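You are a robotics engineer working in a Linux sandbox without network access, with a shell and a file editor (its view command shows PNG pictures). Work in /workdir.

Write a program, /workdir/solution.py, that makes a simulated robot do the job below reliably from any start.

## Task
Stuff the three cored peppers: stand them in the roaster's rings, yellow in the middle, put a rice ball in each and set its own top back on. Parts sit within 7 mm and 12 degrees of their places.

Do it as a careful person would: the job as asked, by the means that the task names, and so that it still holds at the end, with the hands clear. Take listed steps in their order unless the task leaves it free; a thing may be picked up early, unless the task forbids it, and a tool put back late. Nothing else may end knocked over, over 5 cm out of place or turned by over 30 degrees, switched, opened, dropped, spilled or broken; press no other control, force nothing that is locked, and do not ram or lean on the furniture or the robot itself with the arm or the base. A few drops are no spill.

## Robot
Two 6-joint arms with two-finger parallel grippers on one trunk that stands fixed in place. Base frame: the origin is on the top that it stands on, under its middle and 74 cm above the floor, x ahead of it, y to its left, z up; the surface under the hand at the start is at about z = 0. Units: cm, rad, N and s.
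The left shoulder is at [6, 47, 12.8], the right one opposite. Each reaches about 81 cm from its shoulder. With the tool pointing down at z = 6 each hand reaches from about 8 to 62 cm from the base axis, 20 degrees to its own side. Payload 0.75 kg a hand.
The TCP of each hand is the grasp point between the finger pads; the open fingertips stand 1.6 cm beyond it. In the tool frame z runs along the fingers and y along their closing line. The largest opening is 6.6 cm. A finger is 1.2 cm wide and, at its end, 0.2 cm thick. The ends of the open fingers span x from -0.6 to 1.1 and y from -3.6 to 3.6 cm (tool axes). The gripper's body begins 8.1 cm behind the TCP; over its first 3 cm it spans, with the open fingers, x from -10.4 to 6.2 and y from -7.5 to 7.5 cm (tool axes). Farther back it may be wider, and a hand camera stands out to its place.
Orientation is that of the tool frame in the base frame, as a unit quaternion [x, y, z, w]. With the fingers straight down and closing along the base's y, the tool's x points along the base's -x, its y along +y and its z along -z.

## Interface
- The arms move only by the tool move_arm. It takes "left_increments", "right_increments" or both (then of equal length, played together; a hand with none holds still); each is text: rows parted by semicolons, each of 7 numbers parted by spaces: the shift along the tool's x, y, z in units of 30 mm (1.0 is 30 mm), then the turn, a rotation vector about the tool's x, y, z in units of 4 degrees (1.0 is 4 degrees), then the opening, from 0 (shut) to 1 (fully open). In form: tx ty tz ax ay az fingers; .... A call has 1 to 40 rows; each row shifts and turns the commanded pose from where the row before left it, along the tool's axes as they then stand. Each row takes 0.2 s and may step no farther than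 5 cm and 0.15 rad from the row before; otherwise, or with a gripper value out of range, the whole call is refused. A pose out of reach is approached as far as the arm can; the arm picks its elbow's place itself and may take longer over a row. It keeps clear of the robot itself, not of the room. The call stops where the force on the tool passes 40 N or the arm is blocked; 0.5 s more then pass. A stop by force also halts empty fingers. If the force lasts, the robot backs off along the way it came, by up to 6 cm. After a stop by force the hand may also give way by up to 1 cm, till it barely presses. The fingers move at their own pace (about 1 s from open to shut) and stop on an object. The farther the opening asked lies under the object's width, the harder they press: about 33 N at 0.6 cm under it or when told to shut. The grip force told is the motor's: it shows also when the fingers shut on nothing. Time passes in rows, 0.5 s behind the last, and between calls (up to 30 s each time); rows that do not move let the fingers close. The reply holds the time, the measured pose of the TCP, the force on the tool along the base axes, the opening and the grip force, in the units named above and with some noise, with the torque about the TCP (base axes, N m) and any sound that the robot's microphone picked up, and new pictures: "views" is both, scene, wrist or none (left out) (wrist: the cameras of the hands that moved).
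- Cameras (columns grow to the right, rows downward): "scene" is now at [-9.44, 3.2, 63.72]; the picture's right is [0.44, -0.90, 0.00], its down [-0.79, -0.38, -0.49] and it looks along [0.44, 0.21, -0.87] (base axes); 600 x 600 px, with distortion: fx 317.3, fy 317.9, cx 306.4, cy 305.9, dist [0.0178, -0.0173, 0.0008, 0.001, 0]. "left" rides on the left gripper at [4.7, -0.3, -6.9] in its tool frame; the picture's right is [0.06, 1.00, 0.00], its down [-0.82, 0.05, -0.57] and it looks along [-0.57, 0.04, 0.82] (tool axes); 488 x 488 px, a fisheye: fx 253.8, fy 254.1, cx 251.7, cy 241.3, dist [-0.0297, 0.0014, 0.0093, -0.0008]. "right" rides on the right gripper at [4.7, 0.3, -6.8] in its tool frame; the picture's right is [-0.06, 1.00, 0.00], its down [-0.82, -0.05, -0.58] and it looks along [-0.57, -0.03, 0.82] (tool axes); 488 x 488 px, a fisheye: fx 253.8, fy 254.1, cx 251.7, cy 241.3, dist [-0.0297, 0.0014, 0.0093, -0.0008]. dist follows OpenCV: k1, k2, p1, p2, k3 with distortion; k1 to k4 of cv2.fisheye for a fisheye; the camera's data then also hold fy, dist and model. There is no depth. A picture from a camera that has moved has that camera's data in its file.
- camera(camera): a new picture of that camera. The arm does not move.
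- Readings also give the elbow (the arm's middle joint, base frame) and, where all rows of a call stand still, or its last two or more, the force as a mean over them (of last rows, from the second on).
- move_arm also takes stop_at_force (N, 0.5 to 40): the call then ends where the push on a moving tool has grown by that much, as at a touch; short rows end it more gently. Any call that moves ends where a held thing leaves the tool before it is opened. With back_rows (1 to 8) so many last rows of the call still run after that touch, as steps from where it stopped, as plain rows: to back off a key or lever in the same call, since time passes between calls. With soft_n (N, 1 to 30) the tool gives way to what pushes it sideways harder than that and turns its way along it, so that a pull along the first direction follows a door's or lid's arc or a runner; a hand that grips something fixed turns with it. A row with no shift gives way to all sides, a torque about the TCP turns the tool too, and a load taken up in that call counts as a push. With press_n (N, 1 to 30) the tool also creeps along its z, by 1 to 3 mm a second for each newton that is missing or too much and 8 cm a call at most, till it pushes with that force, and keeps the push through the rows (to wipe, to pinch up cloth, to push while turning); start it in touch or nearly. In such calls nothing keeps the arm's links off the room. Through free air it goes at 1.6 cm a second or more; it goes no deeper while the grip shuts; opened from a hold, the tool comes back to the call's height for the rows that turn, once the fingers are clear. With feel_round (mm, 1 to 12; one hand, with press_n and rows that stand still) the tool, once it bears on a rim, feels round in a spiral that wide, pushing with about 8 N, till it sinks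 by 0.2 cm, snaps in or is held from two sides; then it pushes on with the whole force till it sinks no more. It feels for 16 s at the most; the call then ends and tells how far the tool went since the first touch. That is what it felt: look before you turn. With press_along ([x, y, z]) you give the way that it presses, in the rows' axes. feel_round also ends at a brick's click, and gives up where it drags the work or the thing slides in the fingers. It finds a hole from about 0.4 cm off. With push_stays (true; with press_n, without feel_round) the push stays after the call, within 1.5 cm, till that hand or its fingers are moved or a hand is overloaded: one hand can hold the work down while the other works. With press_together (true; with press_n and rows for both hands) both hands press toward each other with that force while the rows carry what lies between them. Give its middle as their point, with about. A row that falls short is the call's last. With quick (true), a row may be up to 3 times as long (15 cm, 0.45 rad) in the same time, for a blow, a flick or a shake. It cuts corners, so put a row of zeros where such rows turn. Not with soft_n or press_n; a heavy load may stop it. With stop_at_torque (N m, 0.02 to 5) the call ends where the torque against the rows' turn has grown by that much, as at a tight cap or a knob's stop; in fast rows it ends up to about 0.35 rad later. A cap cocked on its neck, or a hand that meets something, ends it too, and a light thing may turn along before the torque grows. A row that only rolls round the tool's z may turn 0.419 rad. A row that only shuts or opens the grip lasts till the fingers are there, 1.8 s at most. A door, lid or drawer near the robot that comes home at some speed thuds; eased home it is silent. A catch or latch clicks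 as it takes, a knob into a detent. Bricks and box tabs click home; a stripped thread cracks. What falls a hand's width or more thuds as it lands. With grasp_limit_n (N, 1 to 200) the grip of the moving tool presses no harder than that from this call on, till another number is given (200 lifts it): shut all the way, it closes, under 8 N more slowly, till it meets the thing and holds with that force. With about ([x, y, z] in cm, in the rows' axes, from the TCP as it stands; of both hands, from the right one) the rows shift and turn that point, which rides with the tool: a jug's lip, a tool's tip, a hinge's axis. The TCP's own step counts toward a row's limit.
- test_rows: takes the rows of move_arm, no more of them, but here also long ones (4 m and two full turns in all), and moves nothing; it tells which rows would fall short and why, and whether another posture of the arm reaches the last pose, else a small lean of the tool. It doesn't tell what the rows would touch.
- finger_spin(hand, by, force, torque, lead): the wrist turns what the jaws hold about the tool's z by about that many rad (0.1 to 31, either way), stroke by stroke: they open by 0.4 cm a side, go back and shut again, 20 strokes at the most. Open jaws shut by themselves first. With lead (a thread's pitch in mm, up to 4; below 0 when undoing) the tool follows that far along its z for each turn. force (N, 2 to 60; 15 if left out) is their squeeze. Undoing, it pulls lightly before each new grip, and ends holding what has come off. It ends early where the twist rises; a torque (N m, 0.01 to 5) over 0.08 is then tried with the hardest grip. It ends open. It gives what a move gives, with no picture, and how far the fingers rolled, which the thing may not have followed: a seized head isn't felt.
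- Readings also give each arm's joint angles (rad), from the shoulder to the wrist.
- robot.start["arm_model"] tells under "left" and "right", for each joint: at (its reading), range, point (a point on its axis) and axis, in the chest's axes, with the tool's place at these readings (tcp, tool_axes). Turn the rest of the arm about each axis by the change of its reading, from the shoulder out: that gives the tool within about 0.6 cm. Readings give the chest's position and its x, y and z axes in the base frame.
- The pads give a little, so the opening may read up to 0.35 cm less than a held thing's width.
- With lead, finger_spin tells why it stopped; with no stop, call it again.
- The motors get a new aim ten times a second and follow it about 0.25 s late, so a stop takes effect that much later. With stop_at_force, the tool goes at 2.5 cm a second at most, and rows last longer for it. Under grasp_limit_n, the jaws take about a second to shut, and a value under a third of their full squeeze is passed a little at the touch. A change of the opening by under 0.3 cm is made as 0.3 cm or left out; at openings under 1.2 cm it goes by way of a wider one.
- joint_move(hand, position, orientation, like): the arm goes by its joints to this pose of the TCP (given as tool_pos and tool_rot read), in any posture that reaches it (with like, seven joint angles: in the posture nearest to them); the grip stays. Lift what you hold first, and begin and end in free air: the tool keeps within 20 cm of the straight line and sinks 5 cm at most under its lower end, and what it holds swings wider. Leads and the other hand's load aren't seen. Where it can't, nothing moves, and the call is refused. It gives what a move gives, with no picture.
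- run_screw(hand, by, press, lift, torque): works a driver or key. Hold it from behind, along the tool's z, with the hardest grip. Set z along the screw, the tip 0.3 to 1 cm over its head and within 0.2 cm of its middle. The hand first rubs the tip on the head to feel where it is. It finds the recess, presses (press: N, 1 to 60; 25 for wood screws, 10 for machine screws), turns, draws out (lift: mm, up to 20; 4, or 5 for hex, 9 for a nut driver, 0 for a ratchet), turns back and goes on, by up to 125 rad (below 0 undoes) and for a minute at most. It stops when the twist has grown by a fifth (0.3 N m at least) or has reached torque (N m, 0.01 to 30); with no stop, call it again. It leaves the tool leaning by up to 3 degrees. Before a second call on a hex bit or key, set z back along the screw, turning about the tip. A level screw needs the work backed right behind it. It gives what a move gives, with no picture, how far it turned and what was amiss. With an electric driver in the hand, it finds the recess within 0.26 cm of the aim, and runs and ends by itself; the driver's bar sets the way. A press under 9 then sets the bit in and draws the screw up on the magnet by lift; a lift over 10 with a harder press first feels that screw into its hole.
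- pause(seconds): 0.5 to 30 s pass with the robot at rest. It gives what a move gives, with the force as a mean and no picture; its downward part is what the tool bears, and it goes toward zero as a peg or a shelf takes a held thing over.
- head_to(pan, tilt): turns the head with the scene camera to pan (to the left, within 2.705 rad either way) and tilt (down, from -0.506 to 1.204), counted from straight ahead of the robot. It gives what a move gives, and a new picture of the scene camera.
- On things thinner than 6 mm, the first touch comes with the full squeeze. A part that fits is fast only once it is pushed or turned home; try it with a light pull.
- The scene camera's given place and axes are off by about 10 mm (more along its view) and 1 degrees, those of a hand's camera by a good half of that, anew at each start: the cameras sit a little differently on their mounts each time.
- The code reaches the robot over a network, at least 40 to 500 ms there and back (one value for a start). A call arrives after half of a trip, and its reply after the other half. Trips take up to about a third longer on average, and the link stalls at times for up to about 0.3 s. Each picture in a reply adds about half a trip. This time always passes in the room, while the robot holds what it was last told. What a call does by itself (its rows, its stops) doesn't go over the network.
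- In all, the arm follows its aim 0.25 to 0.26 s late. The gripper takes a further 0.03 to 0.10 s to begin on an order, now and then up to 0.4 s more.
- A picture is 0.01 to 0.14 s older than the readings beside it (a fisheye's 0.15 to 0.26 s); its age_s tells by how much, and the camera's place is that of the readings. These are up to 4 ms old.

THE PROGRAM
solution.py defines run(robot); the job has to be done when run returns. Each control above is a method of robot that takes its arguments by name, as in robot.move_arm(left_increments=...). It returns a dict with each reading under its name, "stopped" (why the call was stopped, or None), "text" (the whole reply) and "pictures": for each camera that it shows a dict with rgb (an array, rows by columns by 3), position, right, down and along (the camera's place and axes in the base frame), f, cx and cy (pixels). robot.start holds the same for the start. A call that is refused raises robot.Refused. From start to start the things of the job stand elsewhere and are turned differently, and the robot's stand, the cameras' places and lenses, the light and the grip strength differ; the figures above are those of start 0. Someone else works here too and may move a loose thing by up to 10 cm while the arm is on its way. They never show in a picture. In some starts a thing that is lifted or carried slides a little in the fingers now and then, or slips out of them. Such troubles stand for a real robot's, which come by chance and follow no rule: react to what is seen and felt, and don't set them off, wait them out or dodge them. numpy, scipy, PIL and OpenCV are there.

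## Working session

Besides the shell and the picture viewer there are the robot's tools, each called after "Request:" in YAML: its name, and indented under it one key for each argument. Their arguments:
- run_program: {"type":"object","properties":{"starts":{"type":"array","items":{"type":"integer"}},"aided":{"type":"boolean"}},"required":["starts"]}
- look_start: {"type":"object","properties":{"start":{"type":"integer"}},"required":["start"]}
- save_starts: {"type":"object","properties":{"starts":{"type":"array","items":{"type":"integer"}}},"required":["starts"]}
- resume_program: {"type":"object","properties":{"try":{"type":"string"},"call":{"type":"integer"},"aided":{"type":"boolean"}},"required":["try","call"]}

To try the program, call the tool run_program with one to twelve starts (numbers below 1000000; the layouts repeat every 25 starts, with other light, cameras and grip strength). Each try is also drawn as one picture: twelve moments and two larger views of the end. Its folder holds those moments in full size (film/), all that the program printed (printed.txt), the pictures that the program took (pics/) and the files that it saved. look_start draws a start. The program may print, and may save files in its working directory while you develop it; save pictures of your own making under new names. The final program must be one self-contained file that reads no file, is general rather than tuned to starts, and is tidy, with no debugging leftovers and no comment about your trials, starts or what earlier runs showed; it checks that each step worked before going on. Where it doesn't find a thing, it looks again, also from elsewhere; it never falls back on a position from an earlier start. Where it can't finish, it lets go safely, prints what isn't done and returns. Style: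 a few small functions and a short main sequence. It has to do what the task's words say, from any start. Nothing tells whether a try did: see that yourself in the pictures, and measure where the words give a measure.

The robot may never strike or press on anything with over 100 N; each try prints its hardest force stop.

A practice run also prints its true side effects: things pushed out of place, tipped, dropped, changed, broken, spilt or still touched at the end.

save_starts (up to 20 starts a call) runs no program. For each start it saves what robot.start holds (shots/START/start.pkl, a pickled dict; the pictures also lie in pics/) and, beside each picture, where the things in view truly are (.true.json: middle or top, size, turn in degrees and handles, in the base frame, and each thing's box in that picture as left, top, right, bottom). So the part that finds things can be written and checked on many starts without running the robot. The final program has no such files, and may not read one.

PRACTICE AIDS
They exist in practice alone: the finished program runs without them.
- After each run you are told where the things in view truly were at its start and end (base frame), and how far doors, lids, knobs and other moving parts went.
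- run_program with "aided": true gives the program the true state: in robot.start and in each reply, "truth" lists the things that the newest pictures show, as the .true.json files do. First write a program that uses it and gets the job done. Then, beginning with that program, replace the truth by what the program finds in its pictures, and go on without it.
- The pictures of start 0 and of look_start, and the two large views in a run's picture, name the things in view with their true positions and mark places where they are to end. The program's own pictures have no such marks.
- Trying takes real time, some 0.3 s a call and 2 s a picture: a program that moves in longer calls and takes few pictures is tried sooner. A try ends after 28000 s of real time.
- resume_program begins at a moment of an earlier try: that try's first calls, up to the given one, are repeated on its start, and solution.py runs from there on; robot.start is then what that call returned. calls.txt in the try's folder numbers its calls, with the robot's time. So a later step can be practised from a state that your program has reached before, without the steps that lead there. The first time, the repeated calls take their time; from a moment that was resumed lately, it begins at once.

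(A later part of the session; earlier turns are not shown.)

```bash
cd /workdir/dev/src; cat d_see.py
```

```text
# ---------------------------------------------------------------- pictures

def project(picture, points):
    """Pixels of points that are given in the camera's own axes."""
    x, y, z = np.moveaxis(points, -1, 0)
    k = picture['dist']
    if picture['model'] == 'fisheye':
        r = np.hypot(x, y) + 1e-9
        angle = np.arctan2(r, z)
        a2 = np.minimum(angle * angle, 2)
        scale = angle * (1 + a2 * (k[0] + a2 * (k[1] + a2 * (k[2] + a2 * k[3])))) / r
        x, y = x * scale, y * scale
    else:
        x, y = x / np.maximum(z, 1e-3), y / np.maximum(z, 1e-3)
        r2 = np.minimum(x * x + y * y, 3)
        scale = 1 + r2 * (k[0] + r2 * (k[1] + r2 * k[4]))
        x, y = (x * scale + 2 * k[2] * x * y + k[3] * (r2 + 2 * x * x),
                y * scale + 2 * k[3] * x * y + k[2] * (r2 + 2 * y * y))
    return np.stack([picture['f'] * x + picture['cx'], picture['fy'] * y + picture['cy']], -1)


def told_pose(picture):
    pose = shift(*picture['position'])
    pose[:3, :3] = Rotation.from_matrix(np.transpose([picture[a] for a in ('right', 'down', 'along')])).as_matrix()
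    return pose


def sample(image, pixels):
    """The image's values at these pixels; zero outside it."""
    flat = np.clip(pixels.reshape(-1, 2), -9, 9999).astype(np.float32)
    padded = np.concatenate([flat, np.zeros((-len(flat) % 256, 2), np.float32)]).reshape(-1, 256, 2)
    values = cv2.remap(image, padded, None, cv2.INTER_LINEAR).reshape(-1, *image.shape[2:])
    return values[:len(flat)].reshape(pixels.shape[:-1] + image.shape[2:])


def table_colour(pictures):
    """The usual colour of the table top in one camera's pictures; colours are judged against it."""
    spots = box(np.arange(8, 46.0), np.arange(-5, 34.0), (0,))
    seen = np.concatenate([sample(p['rgb'].astype(np.float32), project(p, moved(inv(told_pose(p)), spots)))
                           for p in pictures])
    seen = seen[(seen[:, 1] > 35) & (seen.max(1) < 250)]
    warmth = np.log((seen[:, 0] + 2) / (seen[:, 2] + 2))
    usual = np.median(warmth)
    for _ in range(3):
        usual = np.median(warmth[abs(warmth - usual) < 0.3])
    seen = seen[abs(warmth - usual) < 0.15]
    return np.median(seen / seen[:, 1:2], 0)


def graininess(brightness):
    """Fine contrast that shows in every direction, as that of rice grains does and that of wires does not."""
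    lines = [np.ones((1, 9)), np.ones((9, 1)), np.eye(7), np.eye(7)[::-1]]
    return np.min([cv2.morphologyEx(brightness, cv2.MORPH_CLOSE, k) - cv2.morphologyEx(brightness, cv2.MORPH_OPEN, k)
                   for k in (np.ascontiguousarray(k, np.uint8) for k in lines)], 0)


class View:
    """A picture, where it was taken from, and how much each pixel looks like each kind of thing."""

    def __init__(self, picture, table, joints, width, calibration):
        self.picture, self.joints, self.width = picture, joints, width
        self.on_hand = picture['model'] == 'fisheye'
        self.told = told_pose(picture)
        self.nudge = np.zeros(6)
        self.rgb = rgb = cv2.GaussianBlur(picture['rgb'].astype(np.float32), (0, 0), 0.7) / table
        r, g, b = cv2.split(rgb)
        u, v = np.log((r + 2) / (g + 2)), np.log((b + 2) / (g + 2))
        self.brightness, self.blueness = np.log(rgb.mean(2) + 12), v - u
        self.tones = cv2.merge([0.35 * self.brightness, 2 * u, 2 * v])
        grains = sigmoid((graininess(self.brightness) - 0.07) / 0.015) * sigmoid((0.2 - v + u) / 0.05)
        disc = cv2.getStructuringElement(cv2.MORPH_ELLIPSE, (11, 11) if self.on_hand else (7, 7))
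        grains = cv2.morphologyEx(cv2.medianBlur(grains * sigmoid((u + 0.2) / 0.04), 3), cv2.MORPH_CLOSE, disc)
        self.likeness = {
            'red': sigmoid((u - 0.5 + 0.1 * v) / 0.07),
            'yellow': sigmoid((-v - 0.55) / 0.07) * sigmoid((u + 0.17) / 0.04) * sigmoid((0.6 - u) / 0.05),
            'green': sigmoid((-u - 0.28 - 0.25 * np.maximum(v, -0.2)) / 0.04) * sigmoid((0.15 - v) / 0.06),
            'blue': sigmoid((v - u - 0.75) / 0.08) * sigmoid((v - 0.3) / 0.05),
            'rice': cv2.morphologyEx(grains, cv2.MORPH_OPEN, disc[1:-1, 1:-1])}
        self.likeness['table'] = sigmoid((0.13 - np.hypot(u, v)) / 0.02)
        self.likeness['stem end'] = np.exp(-0.5 * ((u + 0.135) / 0.06) ** 2 - 0.5 * ((v + 0.19) / 0.14) ** 2)
        self.shade = {'red': r - g, 'yellow': g - b, 'blue': b - r}
        self.place(calibration)

    def mounting(self, calibration):
        """The hand camera's pose in the tool frame."""
        return inv(tool_pose(self.joints)) @ self.told @ calibration.mount

    def pose_by(self, calibration):
        pose = calibration.tool(self.joints) @ self.mounting(calibration) if self.on_hand else self.told
        return pose @ twist(self.nudge)

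    def place(self, calibration):
        """Work out the camera's pose and which pixels the arm itself covers."""
        self.pose = self.pose_by(calibration)
        self.eye, self.inverse = self.pose[:3, 3], inv(self.pose)
        size = self.brightness.shape[0]
        self.free = np.zeros((size, size), np.float32)
        cv2.circle(self.free, (size // 2, size // 2), int(size * (0.53 if self.on_hand else 1)), 1, -1)
        upper, fore, tool = calibration.links(self.joints)
        links = [(upper, np.r_[UPPER_ARM_SPHERES, rod((0, 0, 0), (0, 0, 27), 3.5, 10)])]
        if not self.on_hand:
            links += [(fore, FOREARM_SPHERES), (tool, GRIPPER_SPHERES)]
        for pose, spheres in links:
            for sphere in spheres:
                self.cover(moved(pose, DIRECTIONS * (sphere[3] + 2) + sphere[:3]), 1)
        for finger in finger_corners(self.width, np.linspace(0, 8, 9)):
            for piece in zip(finger, finger[1:]):
                self.cover(moved(tool, np.concatenate(piece)), 7)
        self.free[:4] = self.free[-28:] = self.free[:, :4] = self.free[:, -4:] = 0

    def cover(self, points, border):
        if (moved(self.inverse, points)[:, 2] > 0.2).all():
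            hull = cv2.convexHull(np.clip(self.pixels(points), -3000, 3000).astype(np.int32))
            cv2.fillConvexPoly(self.free, hull, 0)
            cv2.polylines(self.free, [hull], True, 0, border)

    def pixels(self, points):
        return project(self.picture, moved(self.inverse, points))

    def sees(self, points, solids=()):
        seen = sample(self.free, self.pixels(points)) > 0.99
        for planes in [*OWN_BASE, *solids]:
            seen[seen] = ~crosses(self.eye, points[seen], planes)
        return seen


# ---------------------------------------------------------------- fitting outlines

def outward(pixels, span):
    """Outward normals of a closed curve in a picture."""
    along = np.roll(pixels, -span, 0) - np.roll(pixels, span, 0)
    normals = np.c_[along[:, 1], -along[:, 0]] / (norm(along, axis=1, keepdims=True) + 1e-9)
    return normals * np.sign(np.sum(normals * (pixels - pixels.mean(0))))


def outlines(view, thing):
    """The curves that a thing shows from this view, as (cue, points in its own frame, normals in the picture)."""
    def curve(cue, points, keep=slice(None), span=1):
        return cue, points[keep], outward(view.pixels(moved(thing.pose, points)), span)[keep]

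    eye = (inv(thing.pose) @ view.pose)[:3, 3]
    surface = SURFACE[thing.kind]
    if thing.kind == 'roaster':
        rim = surface[:len(surface) // 2]
        far_side = (outward(rim[:, :2], 1) * (eye - rim)[:, :2]).sum(1) < 0.25 * eye[2]
        return [curve('blue', rim, far_side)] + [curve('wire', ring) for ring in RINGS]
    pixels = view.pixels(moved(thing.pose, surface))
    x, y = (pixels - (pixels.min(0) + pixels.max(0)) / 2).T
    sector = ((np.arctan2(y, x) / np.pi + 1) * (16 if thing.kind == 'ball' else 36)).astype(int)
    order = np.argsort(sector * 1e7 + x * x + y * y)
    curves = [curve(thing.colour, surface[order[np.diff(sector[order], append=-1) != 0]], span=2)]
    if thing.kind == 'pepper' and eye[2] - PEPPER_HEIGHT > 0.35 * norm(eye) and norm(eye) < 32:
        curves.append(curve('hollow', INNER_RIM))
    return curves


def edge_strength(view, cue, lines):
    """Along search lines that run outward: how much each spot looks like the edge, and a sharper measure."""
    def slope(image, sigma, order=1):
        return gaussian_filter1d(sample(image, lines), sigma, axis=1, order=order)

    if cue == 'wire':
        strength = 70 * slope(view.blueness, 3, 2)
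        return strength, strength
    if cue == 'hollow':
        return 14 * slope(view.brightness, 2), slope(view.brightness, 1.5)
    if cue in view.shade:
        return -7.5 * slope(view.likeness[cue], 3), -slope(view.shade[cue], 1.5)
    # Grains are patchy and green skin mirrors the table: take the best edge just beyond where they show.
    if cue == 'rice':
        contrast, likeness = 14 * norm(slope(view.tones, 2.5), axis=2), slope(view.likeness[cue], 5, 0)
        inside = 0.5 + 0.5 * np.max([np.roll(likeness, k, 1) for k in (6, 14, 22)], 0)
        return 1.3 * contrast / (contrast + 0.5) * inside * (1 - np.roll(likeness, -10, 1)), contrast
    change, likeness = norm(slope(view.rgb, 1.8, 1), axis=2), slope(view.likeness[cue], 1.5, 0)
    contrast = 18 * change / (slope(view.rgb, 4, 0).mean(2) + 8)
    inside = np.max([np.roll(likeness, k, 1) * (1 - k / 70) for k in (4, 9, 15, 22)], 0)
    return 1.5 * contrast / (contrast + 0.7) * inside * (1 - np.roll(likeness, -4, 1)), change


class Match:
    """Where the outline of a thing is found in a view, looking up to reach cm from where it is expected."""

    def __init__(self, view, thing, others, reach):
        self.view, self.thing = view, thing
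        self.points, self.normals, self.found, self.expected = np.zeros((0, 3)), np.zeros((0, 2)), np.zeros((0, 2)), 0
        offset = (view.inverse @ [*thing.middle, 1])[:3]
        if offset[2] < (0.1 if thing.kind == 'roaster' else 0.35) * norm(offset):
            return
        self.scale = view.picture['f'] / norm(offset)
        stride = max(0.5, 0.033 * self.scale)
        reach = max(int(reach * self.scale / stride), 4)
        window = 4 + reach // 5
        steps = np.arange(-reach - window - 24, reach + window + 25)
        curves = []
        for cue, points, normals in outlines(view, thing):
            keep = self.unhidden(moved(thing.pose, points), cue, others)
            if keep.sum() >= 6:
                pixels = view.pixels(moved(thing.pose, points[keep]))
                lines = pixels[:, None] + stride * steps[:, None] * normals[keep, None]
                strength, sharp = edge_strength(view, cue, lines)
                strength = np.clip(strength, 0, 1) * (sample(view.free, lines) > 0.99)
                curves.append((points[keep], normals[keep], pixels, strength, sharp))
        if not curves:
            return
        points, normals, pixels, strength, sharp = map(np.concatenate, zip(*curves))
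        rows = np.arange(len(points))
        shifts = np.stack(grid(*[np.linspace(-reach, reach, min(2 * reach + 1, 25))] * 2), 1)
        shifts = shifts[norm(shifts, axis=1) <= reach]
        along = np.rint(shifts @ normals.T).astype(int)
        agreement = gaussian_filter1d(strength, 1 + reach / 10, axis=1)[rows, along - steps[0]].sum(1)
        centre = along[np.argmax(agreement * (1 - 0.1 * (norm(shifts, axis=1) / reach) ** 2))]
        peak = np.argmax(strength * np.maximum(1 - ((steps - centre[:, None]) / (window + 1)) ** 4, 0), 1)
        good = strength[rows, peak] > 0.42
        peak = np.argmax(np.where(abs(steps - steps[peak, None]) <= 3, sharp, -np.inf), 1).clip(1, len(steps) - 2)
        a, b, c = (sharp[rows, peak + k] for k in (-1, 0, 1))
        spot = stride * (steps[peak] + np.clip(0.5 * (a - c) / np.minimum(a - 2 * b + c, -1e-9), -1, 1))
        self.points, self.normals, self.expected = points[good], normals[good], len(points)
        self.found = (pixels + spot[:, None] * normals)[good]
        self.noise = 0.45 + self.scale * (0.06 if thing.kind == 'ball' else 0.012)

    def unhidden(self, points, cue, others):
        """Which points are in plain sight, and not in front of something of the same colour."""
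        keep = self.view.sees(points)
        for other in others:
            for k, planes in enumerate(other.solids if other.kind != 'roaster' else [other.body]):
                alike = k == 0 and cue in (other.colour, 'wire')
                keep[keep] = ~crosses(self.view.eye, points[keep], planes, beyond=alike)
        if self.thing.kind == 'top':
            keep[keep] = ~crosses(self.view.eye, points[keep], self.thing.solids[1], beyond=True)
        return keep

    def linearised(self):
        """Misses in units of their noise, and their slopes for a twist of the thing and of the camera."""
        relative = self.view.inverse @ self.thing.pose
        seen = moved(relative, self.points)
        nudged = seen + 1e-4 * np.eye(4, 3)[:, None]
        across = ((project(self.view.picture, nudged) - self.found) * self.normals).sum(-1) / self.noise
        gradient = (across[:3] - across[3]).T / 1e-4
        own = gradient @ relative[:3, :3]
        return across[3], np.c_[own, np.cross(self.points, own)], -np.c_[gradient, np.cross(seen, gradient)]

    def agreeing(self, slack=1):
        return np.exp(-0.5 * (self.linearised()[0] / (2 * slack)) ** 2).sum() if len(self.points) else 0.0


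def matches(views, thing, things, reach):
    others = [t for t in things if t is not thing]
    return [m for m in (Match(view, thing, others, reach) for view in views) if m.expected]


def weights(misses, match, reach):
    """Outliers count less, the more so the narrower the search has become."""
    tolerance = max(1.5, 0.15 * reach * match.scale / match.noise)
    return 0.25 / tolerance / (1 + (misses / tolerance) ** 2)


def fit(thing, views, things, spread, reaches=(0.8, 0.4, 0.2, 0.15), slack=1, pivot=np.eye(4)):
    """Fit a thing's pose, known to within spread about a pivot; gives the share of its outline that then agrees."""
    axes = pivot[:3, :3]
    lever = np.block([[axes, np.cross(pivot[:3, 3], axes.T).T], [0 * axes, axes]])
    prior, stiffness, found = thing.pose @ pivot, 1 / np.square(spread), []
    for reach in reaches:
        found = matches(views, thing, things, reach)
        for _ in range(3):
            normal, pull = np.diag(stiffness), stiffness * step_between(thing.pose @ pivot, prior)
            for match in found:
                misses, slopes, _ = match.linearised()
                weighted = (slopes @ lever).T * weights(misses, match, reach)
                normal, pull = normal + weighted @ slopes @ lever, pull - weighted @ misses
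            thing.pose = thing.pose @ pivot @ twist(np.linalg.solve(normal, pull)) @ inv(pivot)
    return sum(m.agreeing(slack) for m in found) / (sum(m.expected for m in found) + 4 * len(views))


def agreement(views, things):
    found = [m for thing in things for m in matches(views, thing, things, 0.15)]
    return sum(m.agreeing() for m in found) / (sum(m.expected for m in found) + 1)


def look_into(pepper, views, things):
    """Note whether a pepper holds a rice ball, if any view shows its inside."""
    points = moved(pepper.pose, drum(0.9, (BALL_SEAT + 1.3,)))
    covers = [s for t in things if t.kind != 'roaster' and t is not pepper for s in t.solids]
    eyes = [(inv(pepper.pose) @ view.pose)[:3, 3] - [0, 0, BALL_SEAT] for view in views]
    shown = [sample(view.likeness['rice'] * (1 - view.likeness[pepper.colour]), view.pixels(points)).mean()
             for view, eye in zip(views, eyes)
             if 0.75 * norm(eye) < eye[2] and norm(eye) < 32 and view.sees(points, covers).all()]
    note('into', pepper, shown)
    if shown:
        pepper.filled = bool(max(shown) > 0.3)


def face_stem(top, views):
    """Turn a top's frame by quarter turns, so that its stem leans along y."""
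    ends = moved(top.pose @ QUARTERS, STEM_END + drum(0.15, (0,)))
    pale = sum(sample(view.likeness['stem end'] * view.free, view.pixels(ends)).mean(1) for view in views)
    top.pose = top.pose @ QUARTERS[np.argmax(pale)]


RESTING = np.array([3, 3, 0.005, 0.0003, 0.0003, 0.5])
ANYHOW = np.array([2, 2, 2, 0.5, 0.5, 0.5])
BALL_ANYWHERE = np.array([1, 1, 1, 0.001, 0.001, 0.001])


def spread_of(thing):
    return {'roaster': RESTING, 'ball': BALL_ANYWHERE}.get(thing.kind, ANYHOW)


def fingertip_misses(views):
    """A function that tells by how many pixels a calibration misses the corners of the open fingertips."""
    views = [view for view in views if view.on_hand]
    image = np.percentile([view.rgb.mean(2) for view in views], 70, axis=0).astype(np.float32)
    corners = np.array([[0.8, side * views[0].width / 2, 1.64] for side in (-1, 1)])

    def expected(calibration):
        return project(views[0].picture, moved(inv(views[0].mounting(calibration)), corners))

    found = []
    for inward, middle in zip((0.7, -0.7), expected(Calibration())):
        patch = middle + np.stack(grid(*[np.arange(-60, 60, 0.25)] * 2), 1)
        level = sample(image, patch)
        dark = patch[level < np.percentile(level, [4, 60]).mean()]
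        found.append(dark[np.argmax(dark @ [inward, -1])])
    return lambda calibration: (expected(calibration) - found).ravel()


def calibrate(calibration, views, things, reaches):
    """Adjust the calibration, the things and (slightly) each view, till outlines and fingertips agree."""
    size = len(calibration.values)
    first_view = size + 6 * len(things)
    play = [[0.04] * 3 + [0.0025] * 3 if view.on_hand else [1.2] * 3 + [0.02] * 3 for view in views]
    standing = [abs(t.pose[2, 3]) < 0.45 and tilt_of(t.pose) < 5 * DEG for t in things]
    spreads = [np.array([3, 3, 0.03, 0.01, 0.01, 0.5]) if flat and t.kind != 'roaster' else spread_of(t)
               for t, flat in zip(things, standing)]
    priors = [shift(*t.pose[:2, 3]) @ turn(Z, yaw_of(t.pose)) if flat else t.pose for t, flat in zip(things, standing)]
    stiffness = 1 / np.concatenate([Calibration.SPREAD, *spreads, *play]) ** 2
    tips = fingertip_misses(views)
    for reach in reaches:
        found = [m for thing in things for m in matches(views, thing, things, reach)]
        probes = [Calibration(calibration.values + 1e-4 * e) for e in np.eye(size)]
        levers = [np.transpose([step_between(view.pose, view.pose_by(p)) for p in probes]) / 1e-4 for view in views]
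        tip_slopes = np.array([tips(p) - tips(calibration) for p in probes]) / 1e-4
        for _ in range(3):
            normal = np.diag(stiffness)
            pull = stiffness * np.concatenate([-calibration.values, *(step_between(t.pose, p) for t, p in zip(things, priors)),
                                               *(-view.nudge for view in views)])
            weighted = tip_slopes * 2 / (1 + (tips(calibration) / 5) ** 2)
            normal[:size, :size] += weighted @ tip_slopes.T
            pull[:size] -= weighted @ tips(calibration)
            for match in found:
                misses, by_thing, by_camera = match.linearised()
                i, k = things.index(match.thing), views.index(match.view)
                slopes = np.c_[by_camera @ levers[k], by_thing, by_camera]
                columns = np.r_[:size, size + 6 * i:size + 6 * i + 6, first_view + 6 * k:first_view + 6 * k + 6]
                weighted = slopes.T * weights(misses, match, reach)
                normal[np.ix_(columns, columns)] += weighted @ slopes
                pull[columns] -= weighted @ misses
            step = np.linalg.solve(normal, pull)
            calibration = Calibration(calibration.values + step[:size])
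            for thing, change in zip(things, step[size:first_view].reshape(-1, 6)):
                thing.pose = thing.pose @ twist(change)
            for view, change in zip(views, step[first_view:].reshape(-1, 6)):
                view.nudge = view.nudge + change
                view.place(calibration)
    return calibration


# ---------------------------------------------------------------- searching the table

TABLE_X, TABLE_Y = np.arange(-4, 74, 0.8), np.arange(-22, 76, 0.8)


def votes(views, colours, heights, solids=()):
    """For each colour, how strongly the views agree that it fills each spot above the table."""
    spots = box(TABLE_X, TABLE_Y, heights).astype(np.float32)
    total, counts = np.full(len(spots), 0.6), {colour: np.zeros(len(spots)) for colour in colours}
    for view in views:
        pixels = view.pixels(spots)
        weight = view.sees(spots, solids) * np.minimum((30 / norm(spots - view.eye, axis=1)) ** 2, 1)
        total += weight
        for colour in colours:
            counts[colour] += weight * sample(view.likeness[colour], pixels)
    return {colour: (count / total).reshape(len(TABLE_X), len(TABLE_Y), -1) for colour, count in counts.items()}


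def sight_roaster(views, solids=()):
    """The roaster, placed where a patch of its size on the table is bluest."""
    blue = votes(views, ['blue'], [1.0], solids)['blue'][..., 0].astype(np.float32)
    offsets = box(*[np.arange(-22, 23) * 0.8] * 2, (0,))
    yaws, scores = np.arange(0, 180, 4) * DEG, []
    for yaw in yaws:
        outside = (abs(moved(turn(Z, -yaw), offsets)[:, :2]) - PAN_HALF).max(1).reshape(45, 45)
        shape = (outside < 0) - 0.7 * (abs(outside - 1.5) <= 1.5)
        scores.append(cv2.filter2D(blue, -1, shape / (outside < 0).sum(), borderType=cv2.BORDER_CONSTANT))
    k, i, j = np.unravel_index(np.argmax(scores), np.shape(scores))
    return Thing('roaster', 'blue', shift(TABLE_X[i], TABLE_Y[j]) @ turn(Z, yaws[k]))


SEARCH_HEIGHTS = np.arange(-0.4, 9, 0.8)
SEARCH_SPOTS = box(TABLE_X, TABLE_Y, SEARCH_HEIGHTS)
GOOD_FIT = 0.5


def rivals(colour, things):
    """The bodies of the known things that would account for this colour."""
    return [t.body for t in things if t.colour == colour or (colour, t.kind) == ('rice', 'pepper')]


def unexplained(vote, colour, things):
    """The middles of the strongest clumps of votes outside the known things."""
    outside = distance(SEARCH_SPOTS, rivals(colour, things)) > 0.3
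    vote = gaussian_filter(vote ** 2 * outside.reshape(vote.shape), (1.6, 1.6, 1.0), mode='constant')
    spots = []
    while len(spots) < 4 and vote.max() > 0.05:
        i, j, k = np.unravel_index(np.argmax(vote), vote.shape)
        spots.append(np.array([TABLE_X[i], TABLE_Y[j], SEARCH_HEIGHTS[k]]))
        vote[np.hypot(TABLE_X[:, None] - TABLE_X[i], TABLE_Y - TABLE_Y[j]) < 3.2] = 0
    return spots


def attitudes(kind):
    """The ways a thing may stand or lie, the usual ones first."""
    around = turn(Z, np.arange(8) * 45 * DEG)
    odd = {'pepper': [*around @ turn(Y, 81 * DEG), *around[::2] @ turn(Y, 40 * DEG), *around[:2] @ DOWN],
           'top': [*around @ turn(Y, 135 * DEG)]}
    return [around[:2], odd[kind]] if kind in odd else [around[:1]]


def best_views(views, spot, solids, count=5):
    rim = spot + 2 * DIRECTIONS
    worth = [view.sees(rim, solids).mean() ** 2 / norm(view.eye - spot) for view in views]
    return [views[k] for k in np.argsort(worth)[::-1][:count] if worth[k] > 0.004]


def possible(thing, things, slack):
    """Whether a thing could be where it was fitted: resting on something, and not inside another."""
    points = moved(thing.pose, np.r_[SURFACE[thing.kind], [STEM_END * [0, 0, thing.kind == 'top']]])
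    highest_rest = 3.4 if any(t.kind == 'roaster' and distance(thing.middle, t.solids) < 5 for t in things) else 1.6
    return (-0.5 * slack < points[:, 2].min() < highest_rest + 3 * (thing.kind != 'pepper')
            and distance(points, rivals(thing.colour, things)).min() > -0.7)


def search(kind, colour, spots, views, things, solids, slack):
    """The thing that fits best at any of these spots, or None."""
    best, best_share = None, GOOD_FIT
    for rarity, group in enumerate(attitudes(kind)):
        for spot in spots:
            near = best_views(views, spot, solids)
            if len(near) < 2 or distance(spot, rivals(colour, things)) < 0:
                continue
            tries = [Thing(kind, colour, shift(*spot) @ a @ shift(z=-MIDDLE[kind])) for a in group]
            shares = [fit(t, near, things, spread_of(t), (1.5, 0.8), 3) for t in tries]
            for thing in [tries[k] for k in np.argsort(shares)[::-1][:3]]:
                reaches = np.maximum((0.8, 0.5, 0.3, 0.2), 0.2 * slack)
                share = fit(thing, near, things, spread_of(thing), reaches, slack) - 0.04 * rarity
                if share > best_share and possible(thing, things, slack):
                    best, best_share = thing, share
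            if best_share > 0.76:
                return best
    return best


def lacking(things):
    """Kind and colour of the things that are not among these."""
    known = [(t.kind, t.colour) for t in things]
    balls = sum(t.kind == 'ball' or t.filled for t in things)
    return [w for w in itertools.product(('pepper', 'top'), COLOURS) if w not in known] + [('ball', 'rice')] * (3 - balls)


def search_all(views, things, solids, slack=1):
    """These things together with whatever else of the job shows in the views."""
    things = list(things)
    vote = votes(views, [*COLOURS, 'rice'], SEARCH_HEIGHTS, solids)

    def add(kind, colour):
        thing = search(kind, colour, unexplained(vote[colour], colour, things), views, things, solids, slack)
        if thing and kind == 'top':
            face_stem(thing, best_views(views, thing.middle, solids))
        things.extend([thing] if thing else [])

    for kind, colour in lacking(things):
        if kind in ('pepper', 'top'):
            add(kind, colour)
    if slack == 1:
        for pepper in [t for t in things if t.kind == 'pepper']:
            look_into(pepper, views, things)
        for _ in range(lacking(things).count(('ball', 'rice'))):
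            add('ball', 'rice')
    return things


def bare_spots(views, solids):
    """A few roomy places on the bare table, in easy reach."""
    bare = gaussian_filter(votes(views, ['table'], [0.0])['table'][..., 0], 1) > 0.4
    spots = box(TABLE_X, TABLE_Y, (1.0,))
    room = np.minimum(0.8 * cv2.distanceTransform(bare.astype(np.uint8), cv2.DIST_L2, 5).ravel() + 3, distance(spots, solids))
    worth = np.minimum(room, 11) - 0.25 * abs(norm(spots[:, :2] - SHOULDER[:2], axis=1) - 38) - 9 * (room < 6.5) - 9 * (spots[:, 0] < 9)
    chosen = []
    for _ in range(3):
        chosen.append(spots[np.argmax(worth)])
        worth[norm(spots - chosen[-1], axis=1) < 8] = -99
    return [shift(*spot[:2]) for spot in chosen]


LEAFLET_HALF, LEAFLET_SLANT, LEAFLET_LEAN = 21.0, 28.2, 20 * DEG


def step_across(views, inner, outer):
    """How much warmer in colour than the inner points the outer ones are, over all views."""
    total = count = 0
    for view in views:
        pixels = view.pixels(np.stack([inner, outer]))
        seen = sample(view.free, pixels).min(0) > 0.99
        inside, outside = sample(view.blueness, pixels).clip(0, 0.7)
        total, count = total + (seen * (inside - outside).clip(-0.25, 0.25)).sum(-1), count + seen.sum(-1)
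    return total / (count + 10)


def find_wall(views, axis, places, stretch):
    """Where along an axis the table ends."""
    def edge(offset):
        return np.stack([box(*[[place + offset], stretch][::1 if axis == X else -1], (0,)) for place in places])

    return places[np.argmax(gaussian_filter1d(step_across(views, edge(0.7), edge(-0.7)), 1.5))]


def find_leaflet(views):
    """The pose of the standing leaflet's face, at the middle of its lower edge."""
    def border(inset):
        half = LEAFLET_HALF - inset
        return np.r_[box((0,), np.linspace(-19, 19, 14), (inset,)), box((0,), (-half, half), np.linspace(1, 26, 8)),
                     box((0,), np.linspace(-19, 19, 6), (LEAFLET_SLANT - inset,))]

    best = np.array([52.0, 16.0, 0.0])
    for step, counts in ((1.5, (8, 14, 4)), (0.5, (3, 3, 3))):
        tries = best + box(*[np.arange(-n, n + 1) for n in counts]) * step * [1, 1, 3 * DEG]
        poses = shift(tries[:, 0], tries[:, 1]) @ turn(Z, tries[:, 2]) @ turn(Y, LEAFLET_LEAN)
        k = np.argmax(step_across(views, moved(poses, border(step)), moved(poses, border(-step))))
        best = tries[k]
    return poses[k]


def find_room(views):
    """The walls and the leaflet, as solids."""
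    left = find_wall(views, Y, np.arange(52, 85, 0.2), np.arange(14, 66.0))
    back = find_wall(views, X, np.arange(60, 85, 0.2), np.arange(left - 24, left - 1))
    face = find_leaflet(views)
    tent = moved(turn(Y, -LEAFLET_LEAN), box((0, 19.3), (-LEAFLET_HALF, LEAFLET_HALF), (0,)))
    tent = np.r_[tent, box((0,), (-LEAFLET_HALF, LEAFLET_HALF), (LEAFLET_SLANT,))]
    return [solid(box((-99, 99), (left, 99), (-9, 99))), solid(box((back, 99), (-99, 99), (-9, 99))),
            solid(tent, face)]
```

```bash
cd /workdir/dev/src; cat e_free.py f_arm.py
```

```text
# ---------------------------------------------------------------- keeping clear

CRUISING_HEIGHT = 9.0


def gap_of(spheres, pose, solids):
    return (distance(moved(pose, spheres[:, :3]), solids) - spheres[:, 3]).min(-1)


class Space:
    """What the arm has to keep clear of, with its fingers at some opening and perhaps a load."""

    def __init__(self, calibration, tall, low, opening, load=None):
        self.calibration, self.tall, self.solids = calibration, tall, tall + low + OWN_BASE
        self.hand = hand_spheres(opening)
        self.hand[:, 3] += np.where(self.hand[:, 3] > 0, 0.6, 0.2)
        self.moving = self.hand if load is None else np.r_[self.hand, load]

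    def height(self, tool):
        """How high above the table the lowest part of hand and load is."""
        return (moved(tool, self.moving[:, :3])[..., 2] - self.moving[:, 3]).min(-1)

    def clearance(self, joints, floor=0.0):
        """Room to spare in each posture; below zero where it is too tight or out of the joints' range."""
        gap = np.full(joints.shape[:-1], -9.0)
        usable = within_limits(joints)
        upper, fore, tool = self.calibration.links(joints[usable])
        gap[usable] = np.min([gap_of(UPPER_ARM_SPHERES, upper, self.tall) - 1, gap_of(FOREARM_SPHERES, fore, self.tall) - 1,
                              gap_of(self.moving, tool, self.solids), self.height(tool) - floor,
                              gap_of(self.hand, inv(upper) @ tool, [UPPER_ARM_BOX]),
                              gap_of(self.hand, tool_pose(joints[usable]), KEEP_OUT)], 0)
        return gap

    def route(self, start, goal):
        """A roomy joint path between two postures, straight or by two points in between."""
        rng = np.random.default_rng(0)
        t = np.linspace(0, 1, 31)[:, None]
        bends = np.stack([3 * t * (1 - t) ** 2, 3 * t ** 2 * (1 - t)])
        straight = start + t * (goal - start)
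        floor = min(*self.height(self.calibration.tool(straight[[0, -1]])), CRUISING_HEIGHT) - 2
        ends = self.clearance(straight[[0, -1]], floor)
        wanted = np.minimum(np.minimum(ends[0] + 12 * t[:, 0], ends[1] + 12 * (1 - t[:, 0])), 2.0)
        best, spread = np.zeros((2, 6)), np.array([0.25, 0.3, 0.3, 0.3, 0.4, 0.5])
        for attempt in range(9):
            bulges = best + rng.normal(size=(60 if attempt else 1, 2, 6)) * spread * rng.uniform(0.1, 1, (1, 1, 1))
            bulges[0] = best
            paths = straight + (bulges[:, :, None] * bends).sum(1)
            lack = np.maximum(wanted - self.clearance(paths, floor), 0)
            pick = np.argmin(lack.max(1) + lack.mean(1) + 0.15 * norm(bulges / spread, axis=(1, 2)))
            best = bulges[pick]
            if lack[pick].max() < (0.3 if attempt < 4 else 0.8):
                break
        if (self.clearance(paths[pick], floor) < min(ends.min(), 0) - 0.3).any():
            raise Trouble('no free way for the arm')
        return paths[pick]


# ---------------------------------------------------------------- choosing grasps

BACK_OFF, LIFT = 4.5, 4.5
APPROACH_OPENING = {'pepper': 6.6, 'top': 3.0, 'ball': 4.8}
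GRIP_FORCE = {'pepper': 6, 'top': 6, 'ball': 4}
GRIP_WIDTH = {'pepper': (4.3, 6.3), 'top': (0.6, 2.0), 'ball': (2.4, 3.7)}
LOAD_SPHERES = {'pepper': np.array([[0, 0, 2.3, 2.6], [0, 0, 3.9, 3.3]]),
                'top': np.c_[drum(1.7, (0.7,))[::2], np.full(8, 1.2)],
                'ball': np.array([[0, 0, 0, 1.9]])}


def span_between_fingers(tools):
    """Middle and width, along the closing line, of the part of a pepper that the fingers pass."""
    x, y, z = np.moveaxis(moved(inv(tools).astype(np.float32), SURFACE['pepper'][::5].astype(np.float32)), -1, 0)
    back = 1.6 - z
    passed = (back > 0) & (abs(x - PAD[X]) < 0.8 + 0.35 * back)
    left, right = (np.where(passed, side * y - 0.09 * back, 0).max(1) for side in (1, -1))
    return (left - right) / 2, left + right


@functools.lru_cache(None)
def grasps_of(kind):
    """Tool poses in a thing's frame that grip it, the same once the pads have set it square, and how much each is disliked."""
    spots, pitches, leans, depths = {
        'pepper': (shift(z=[4.3, 3.5, 2.8]), range(-130, 140, 10), range(-24, 32, 8), (0, -0.5)),
        'top': (STEM_GRIP[None], range(-62, 70, 10), (0,), (0,)),
        'ball': (shift(z=[0.15]), range(-50, 60, 10), (0,), (0,))}[kind]
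    spot, around, pitch, lean, depth = grid(range(len(spots)), np.arange(0, 90, 15) * DEG, np.array(pitches) * DEG,
                                            np.array(leans) * DEG, depths)
    fingers = DOWN @ shift(*-PAD) @ shift(z=depth)
    square = turn(Z, around) @ turn(Y, pitch) @ fingers
    leaning = turn(Z, around) @ turn(Y, pitch) @ turn(X, lean) @ fingers
    dislike = 7 * abs(lean) + 0.7 * spot - 2 * depth
    if kind == 'pepper':
        across, between = span_between_fingers(spots[spot] @ leaning)
        leaning = leaning @ shift(y=across)
        dislike += abs(np.sin(2 * around)) ** 0.5 * (0.8 + 2 * abs(np.sin(pitch)))
        dislike[(between < 4.9) | (between > FULL_OPENING - 0.5) | (spot == 0) & (abs(lean) > 0.2)] = np.inf
    leaning, square = ((spots[spot] @ QUARTERS[:, None] @ poses).reshape(-1, 4, 4) for poses in (leaning, square))
    dislike = np.tile(dislike, 4) + (2 * abs(square[:, 1, 1]) if kind == 'top' else 0)
    usable = np.isfinite(dislike)
    return leaning[usable], square[usable], dislike[usable]


def effort(space, tools, floor=0.6):
    """How awkward it is to reach each tool pose, come and go; infinite where it cannot be done."""
    cost = np.full(tools.shape[:-2], np.inf)
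    usable = within_limits(space.calibration.joints(tools))
    usable[usable] = space.height(tools[usable]) > floor + 0.2
    tools = tools[usable]
    joints = space.calibration.joints(np.stack([tools, tools @ shift(z=-BACK_OFF), shift(z=LIFT) @ tools]))
    gap = space.clearance(joints, floor).min(0)
    margin = np.minimum(joints - LOWEST, HIGHEST - joints).min((0, 2))
    awkward = (((np.pi - tilt_of(tools)) / 0.7) ** 2 + 4 * np.exp(-gap.clip(0) / 0.45) + np.exp(-margin.clip(0) / 0.15)
               + 0.05 * joints[0, :, 5] ** 2)
    cost[usable] = np.where((gap > 0) & (abs(joints - joints[0]).max((0, 2)) < 0.7), awkward, np.inf)
    return cost


def transfers(space, thing, goals, goal_dislike, spurned):
    """The grasps that can take a thing and also set it at one of the goals, the best first."""
    grasps, square, dislike = grasps_of(thing.kind)
    tools = thing.pose @ grasps
    cost = dislike + effort(space, tools, np.clip(moved(thing.pose, SURFACE[thing.kind])[:, 2].min(), 0, 1))
    for tool in spurned:
        cost += 2 * np.exp(-norm((tools - tool)[:, :3] * [1, 1, 1, 0.2], axis=(1, 2)) ** 2 / 0.5)
    order, ranked = np.argsort(cost)[:min(np.isfinite(cost).sum(), 1500)], []
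    for first in range(0, len(order), 30):
        batch = order[first:first + 30]
        total = cost[batch] + (effort(space, goals @ square[batch, None]) + goal_dislike).min(1)
        ranked = sorted([*ranked, *zip(total, batch)])
        to_beat = cost[order[first + 30]] if first + 30 < len(order) else np.inf
        while ranked and ranked[0][0] < to_beat:
            note('cost', thing, ranked[0][0])
            yield grasps[ranked.pop(0)[1]]


CAMERA_ON_TOOL = np.array([4.75, -0.25, -6.75])


def viewpoint(space, joints, spot, used, holding, wanted):
    """A tool pose from which the hand camera has a clear look at a spot, from another side than before."""
    distance_, slant, side, roll = grid((16, 20, 26, 32), np.array([20, 35, 50]) * DEG, *[np.arange(12) * np.pi / 6] * 2)
    eyes = shift(*spot) @ turn(Z, side) @ turn(Y, slant) @ turn(Z, roll) @ DOWN @ shift(z=-distance_)
    tools = eyes @ turn(Y, (0 if holding else 12) * DEG) @ shift(*-CAMERA_ON_TOOL)
    postures = space.calibration.joints(tools)
    cost = abs(distance_ - wanted) / 8 + 2 * slant + 0.4 * abs(postures - joints).sum(1)
    for view in used:
        cost += 4 * np.exp(-(norm(eyes[:, :3, 2] - (spot - view.eye) / norm(spot - view.eye), axis=1) / 0.6) ** 2)
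    for planes in space.solids:
        if distance(spot, [planes]) > 0.5:
            cost += 5 * crosses(spot, eyes[:, :3, 3], planes)
    cost[space.clearance(postures, CRUISING_HEIGHT - 1.2) < 1.2] = np.inf
    if not np.isfinite(cost.min()):
        raise Trouble('no place to look from')
    return tools[np.argmin(cost)]


# ---------------------------------------------------------------- moving the arm

FRICTION_PLAY = np.array([0.003, 0.007, 0.005, 0.0035, 0.0035, 0.004])


class Arm:
    """The left arm, led along joint paths with its friction allowed for."""

    def __init__(self, robot):
        self.robot, self.reply = robot, robot.start
        self.calibration = Calibration()
        self.opening = FULL_OPENING
        self.command, self.sense = self.joints, np.zeros(6)
        self.adrift = True

    @property
    def joints(self):
        return np.delete(self.reply['left_joint angles'], 2)

    @property
    def tool(self):
        return self.calibration.tool(self.joints)

    @property
    def width(self):
        return self.reply['left_grip_width']

    def rows(self, commands):
        poses = tool_pose(np.array([self.command, *commands]))
        steps = [step_between(a, b) / np.repeat([3, 4 * DEG], 3) for a, b in zip(poses, poses[1:])]
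        return '; '.join(' '.join(f'{v:.5f}' for v in (*step, self.opening / FULL_OPENING)) for step in steps)

    def send(self, commands, **options):
        for first in range(0, len(commands), 40):
            part = commands[first:first + 40]
            self.reply = self.robot.move_arm(left_increments=self.rows(part), **options)
            self.command = part[-1]
            hitch = self.reply['stopped'] or next((key for key in self.reply if 'out of reach' in key), None)
            if hitch:
                self.command, self.sense, self.adrift = self.joints, np.zeros(6), True
                raise Trouble(f'the arm stopped: {hitch}')

    def follow(self, path, pace=2.5):
        """Go through these postures, at most pace cm a row; each joint is led by its friction's play."""
        here = self.joints
        bias = self.command - here - FRICTION_PLAY * self.sense
        if abs(bias).max() > 0.06:
            self.command, self.sense, self.adrift = here, np.zeros(6), True
            raise Trouble('the arm does not follow')
        bias = np.clip(bias, -0.035, 0.035)
        path = np.array([here, *path])
        travel = np.maximum(norm(np.diff(tool_pose(path)[:, :3, 3], axis=0), axis=1) / pace,
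                            abs(np.diff(path, axis=0)).sum(1) / (0.04 * pace))
        travel = np.r_[0, np.cumsum(travel + 1e-9)]
        marks = np.linspace(0, travel[-1], int(travel[-1]) + 2)
        commands = []
        for posture in np.stack([np.interp(marks[1:], travel, joint) for joint in path.T], 1):
            running = abs(posture - here) > 0.0012
            self.sense = np.where(running, np.sign(posture - here), self.sense)
            here = np.where(running, posture, here)
            commands.append(here + bias + FRICTION_PLAY * self.sense)
        self.send(commands + commands[-1:])

    def settle(self, tool, tries=4):
        """Correct what friction has left between the tool and its goal."""
        for _ in range(tries):
            miss = step_between(self.tool, tool)
            if norm(miss[:3]) < 0.1 and norm(miss[3:]) < 0.8 * DEG:
                break
            self.follow([self.calibration.joints(tool)])

    def slide(self, tool, pace=1.0):
        """Move the tool in a straight line."""
        start = self.tool
        step = step_between(start, tool)
        self.follow(self.calibration.joints(np.array([start @ twist(step * t) for t in np.linspace(0.2, 1, 5)])), pace)

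    def travel(self, tool, space, pace=2.5):
        """Move the tool to a pose by a free way."""
        if self.adrift and space.clearance(self.joints) > 1.5:
            self.anchor()
        self.follow(space.route(self.joints, self.calibration.joints(tool))[1:], pace)

    def reaches(self, tools, space):
        """Whether the robot would let the tool go to the first of these poses and on through the others."""
        postures = self.calibration.joints(np.array(tools))
        try:
            rows = self.rows([*space.route(self.joints, postures[0])[2::2], *postures[1:]])
        except Trouble:
            return False
        return not any('fall short' in key for key in self.robot.test_rows(left_increments=rows))

    def anchor(self):
        """Set the robot's commanded pose to the present one; the rows only ever shift it."""
        here = self.joints
        pose = tool_pose(here)
        self.reply = self.robot.joint_move(hand='left', position=pose[:3, 3].tolist(),
                                           orientation=Rotation.from_matrix(pose[:3, :3]).as_quat().tolist(),
                                           like=np.insert(here, 2, 0).tolist())
        self.command, self.sense, self.adrift = here, np.zeros(6), False

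    def set_opening(self, opening, **options):
        self.opening = min(opening, FULL_OPENING)
        self.send([self.command] * 4, **options)

    def picture(self):
        self.send([self.command] * 2, views='wrist')
        return self.reply['pictures']['left']
```

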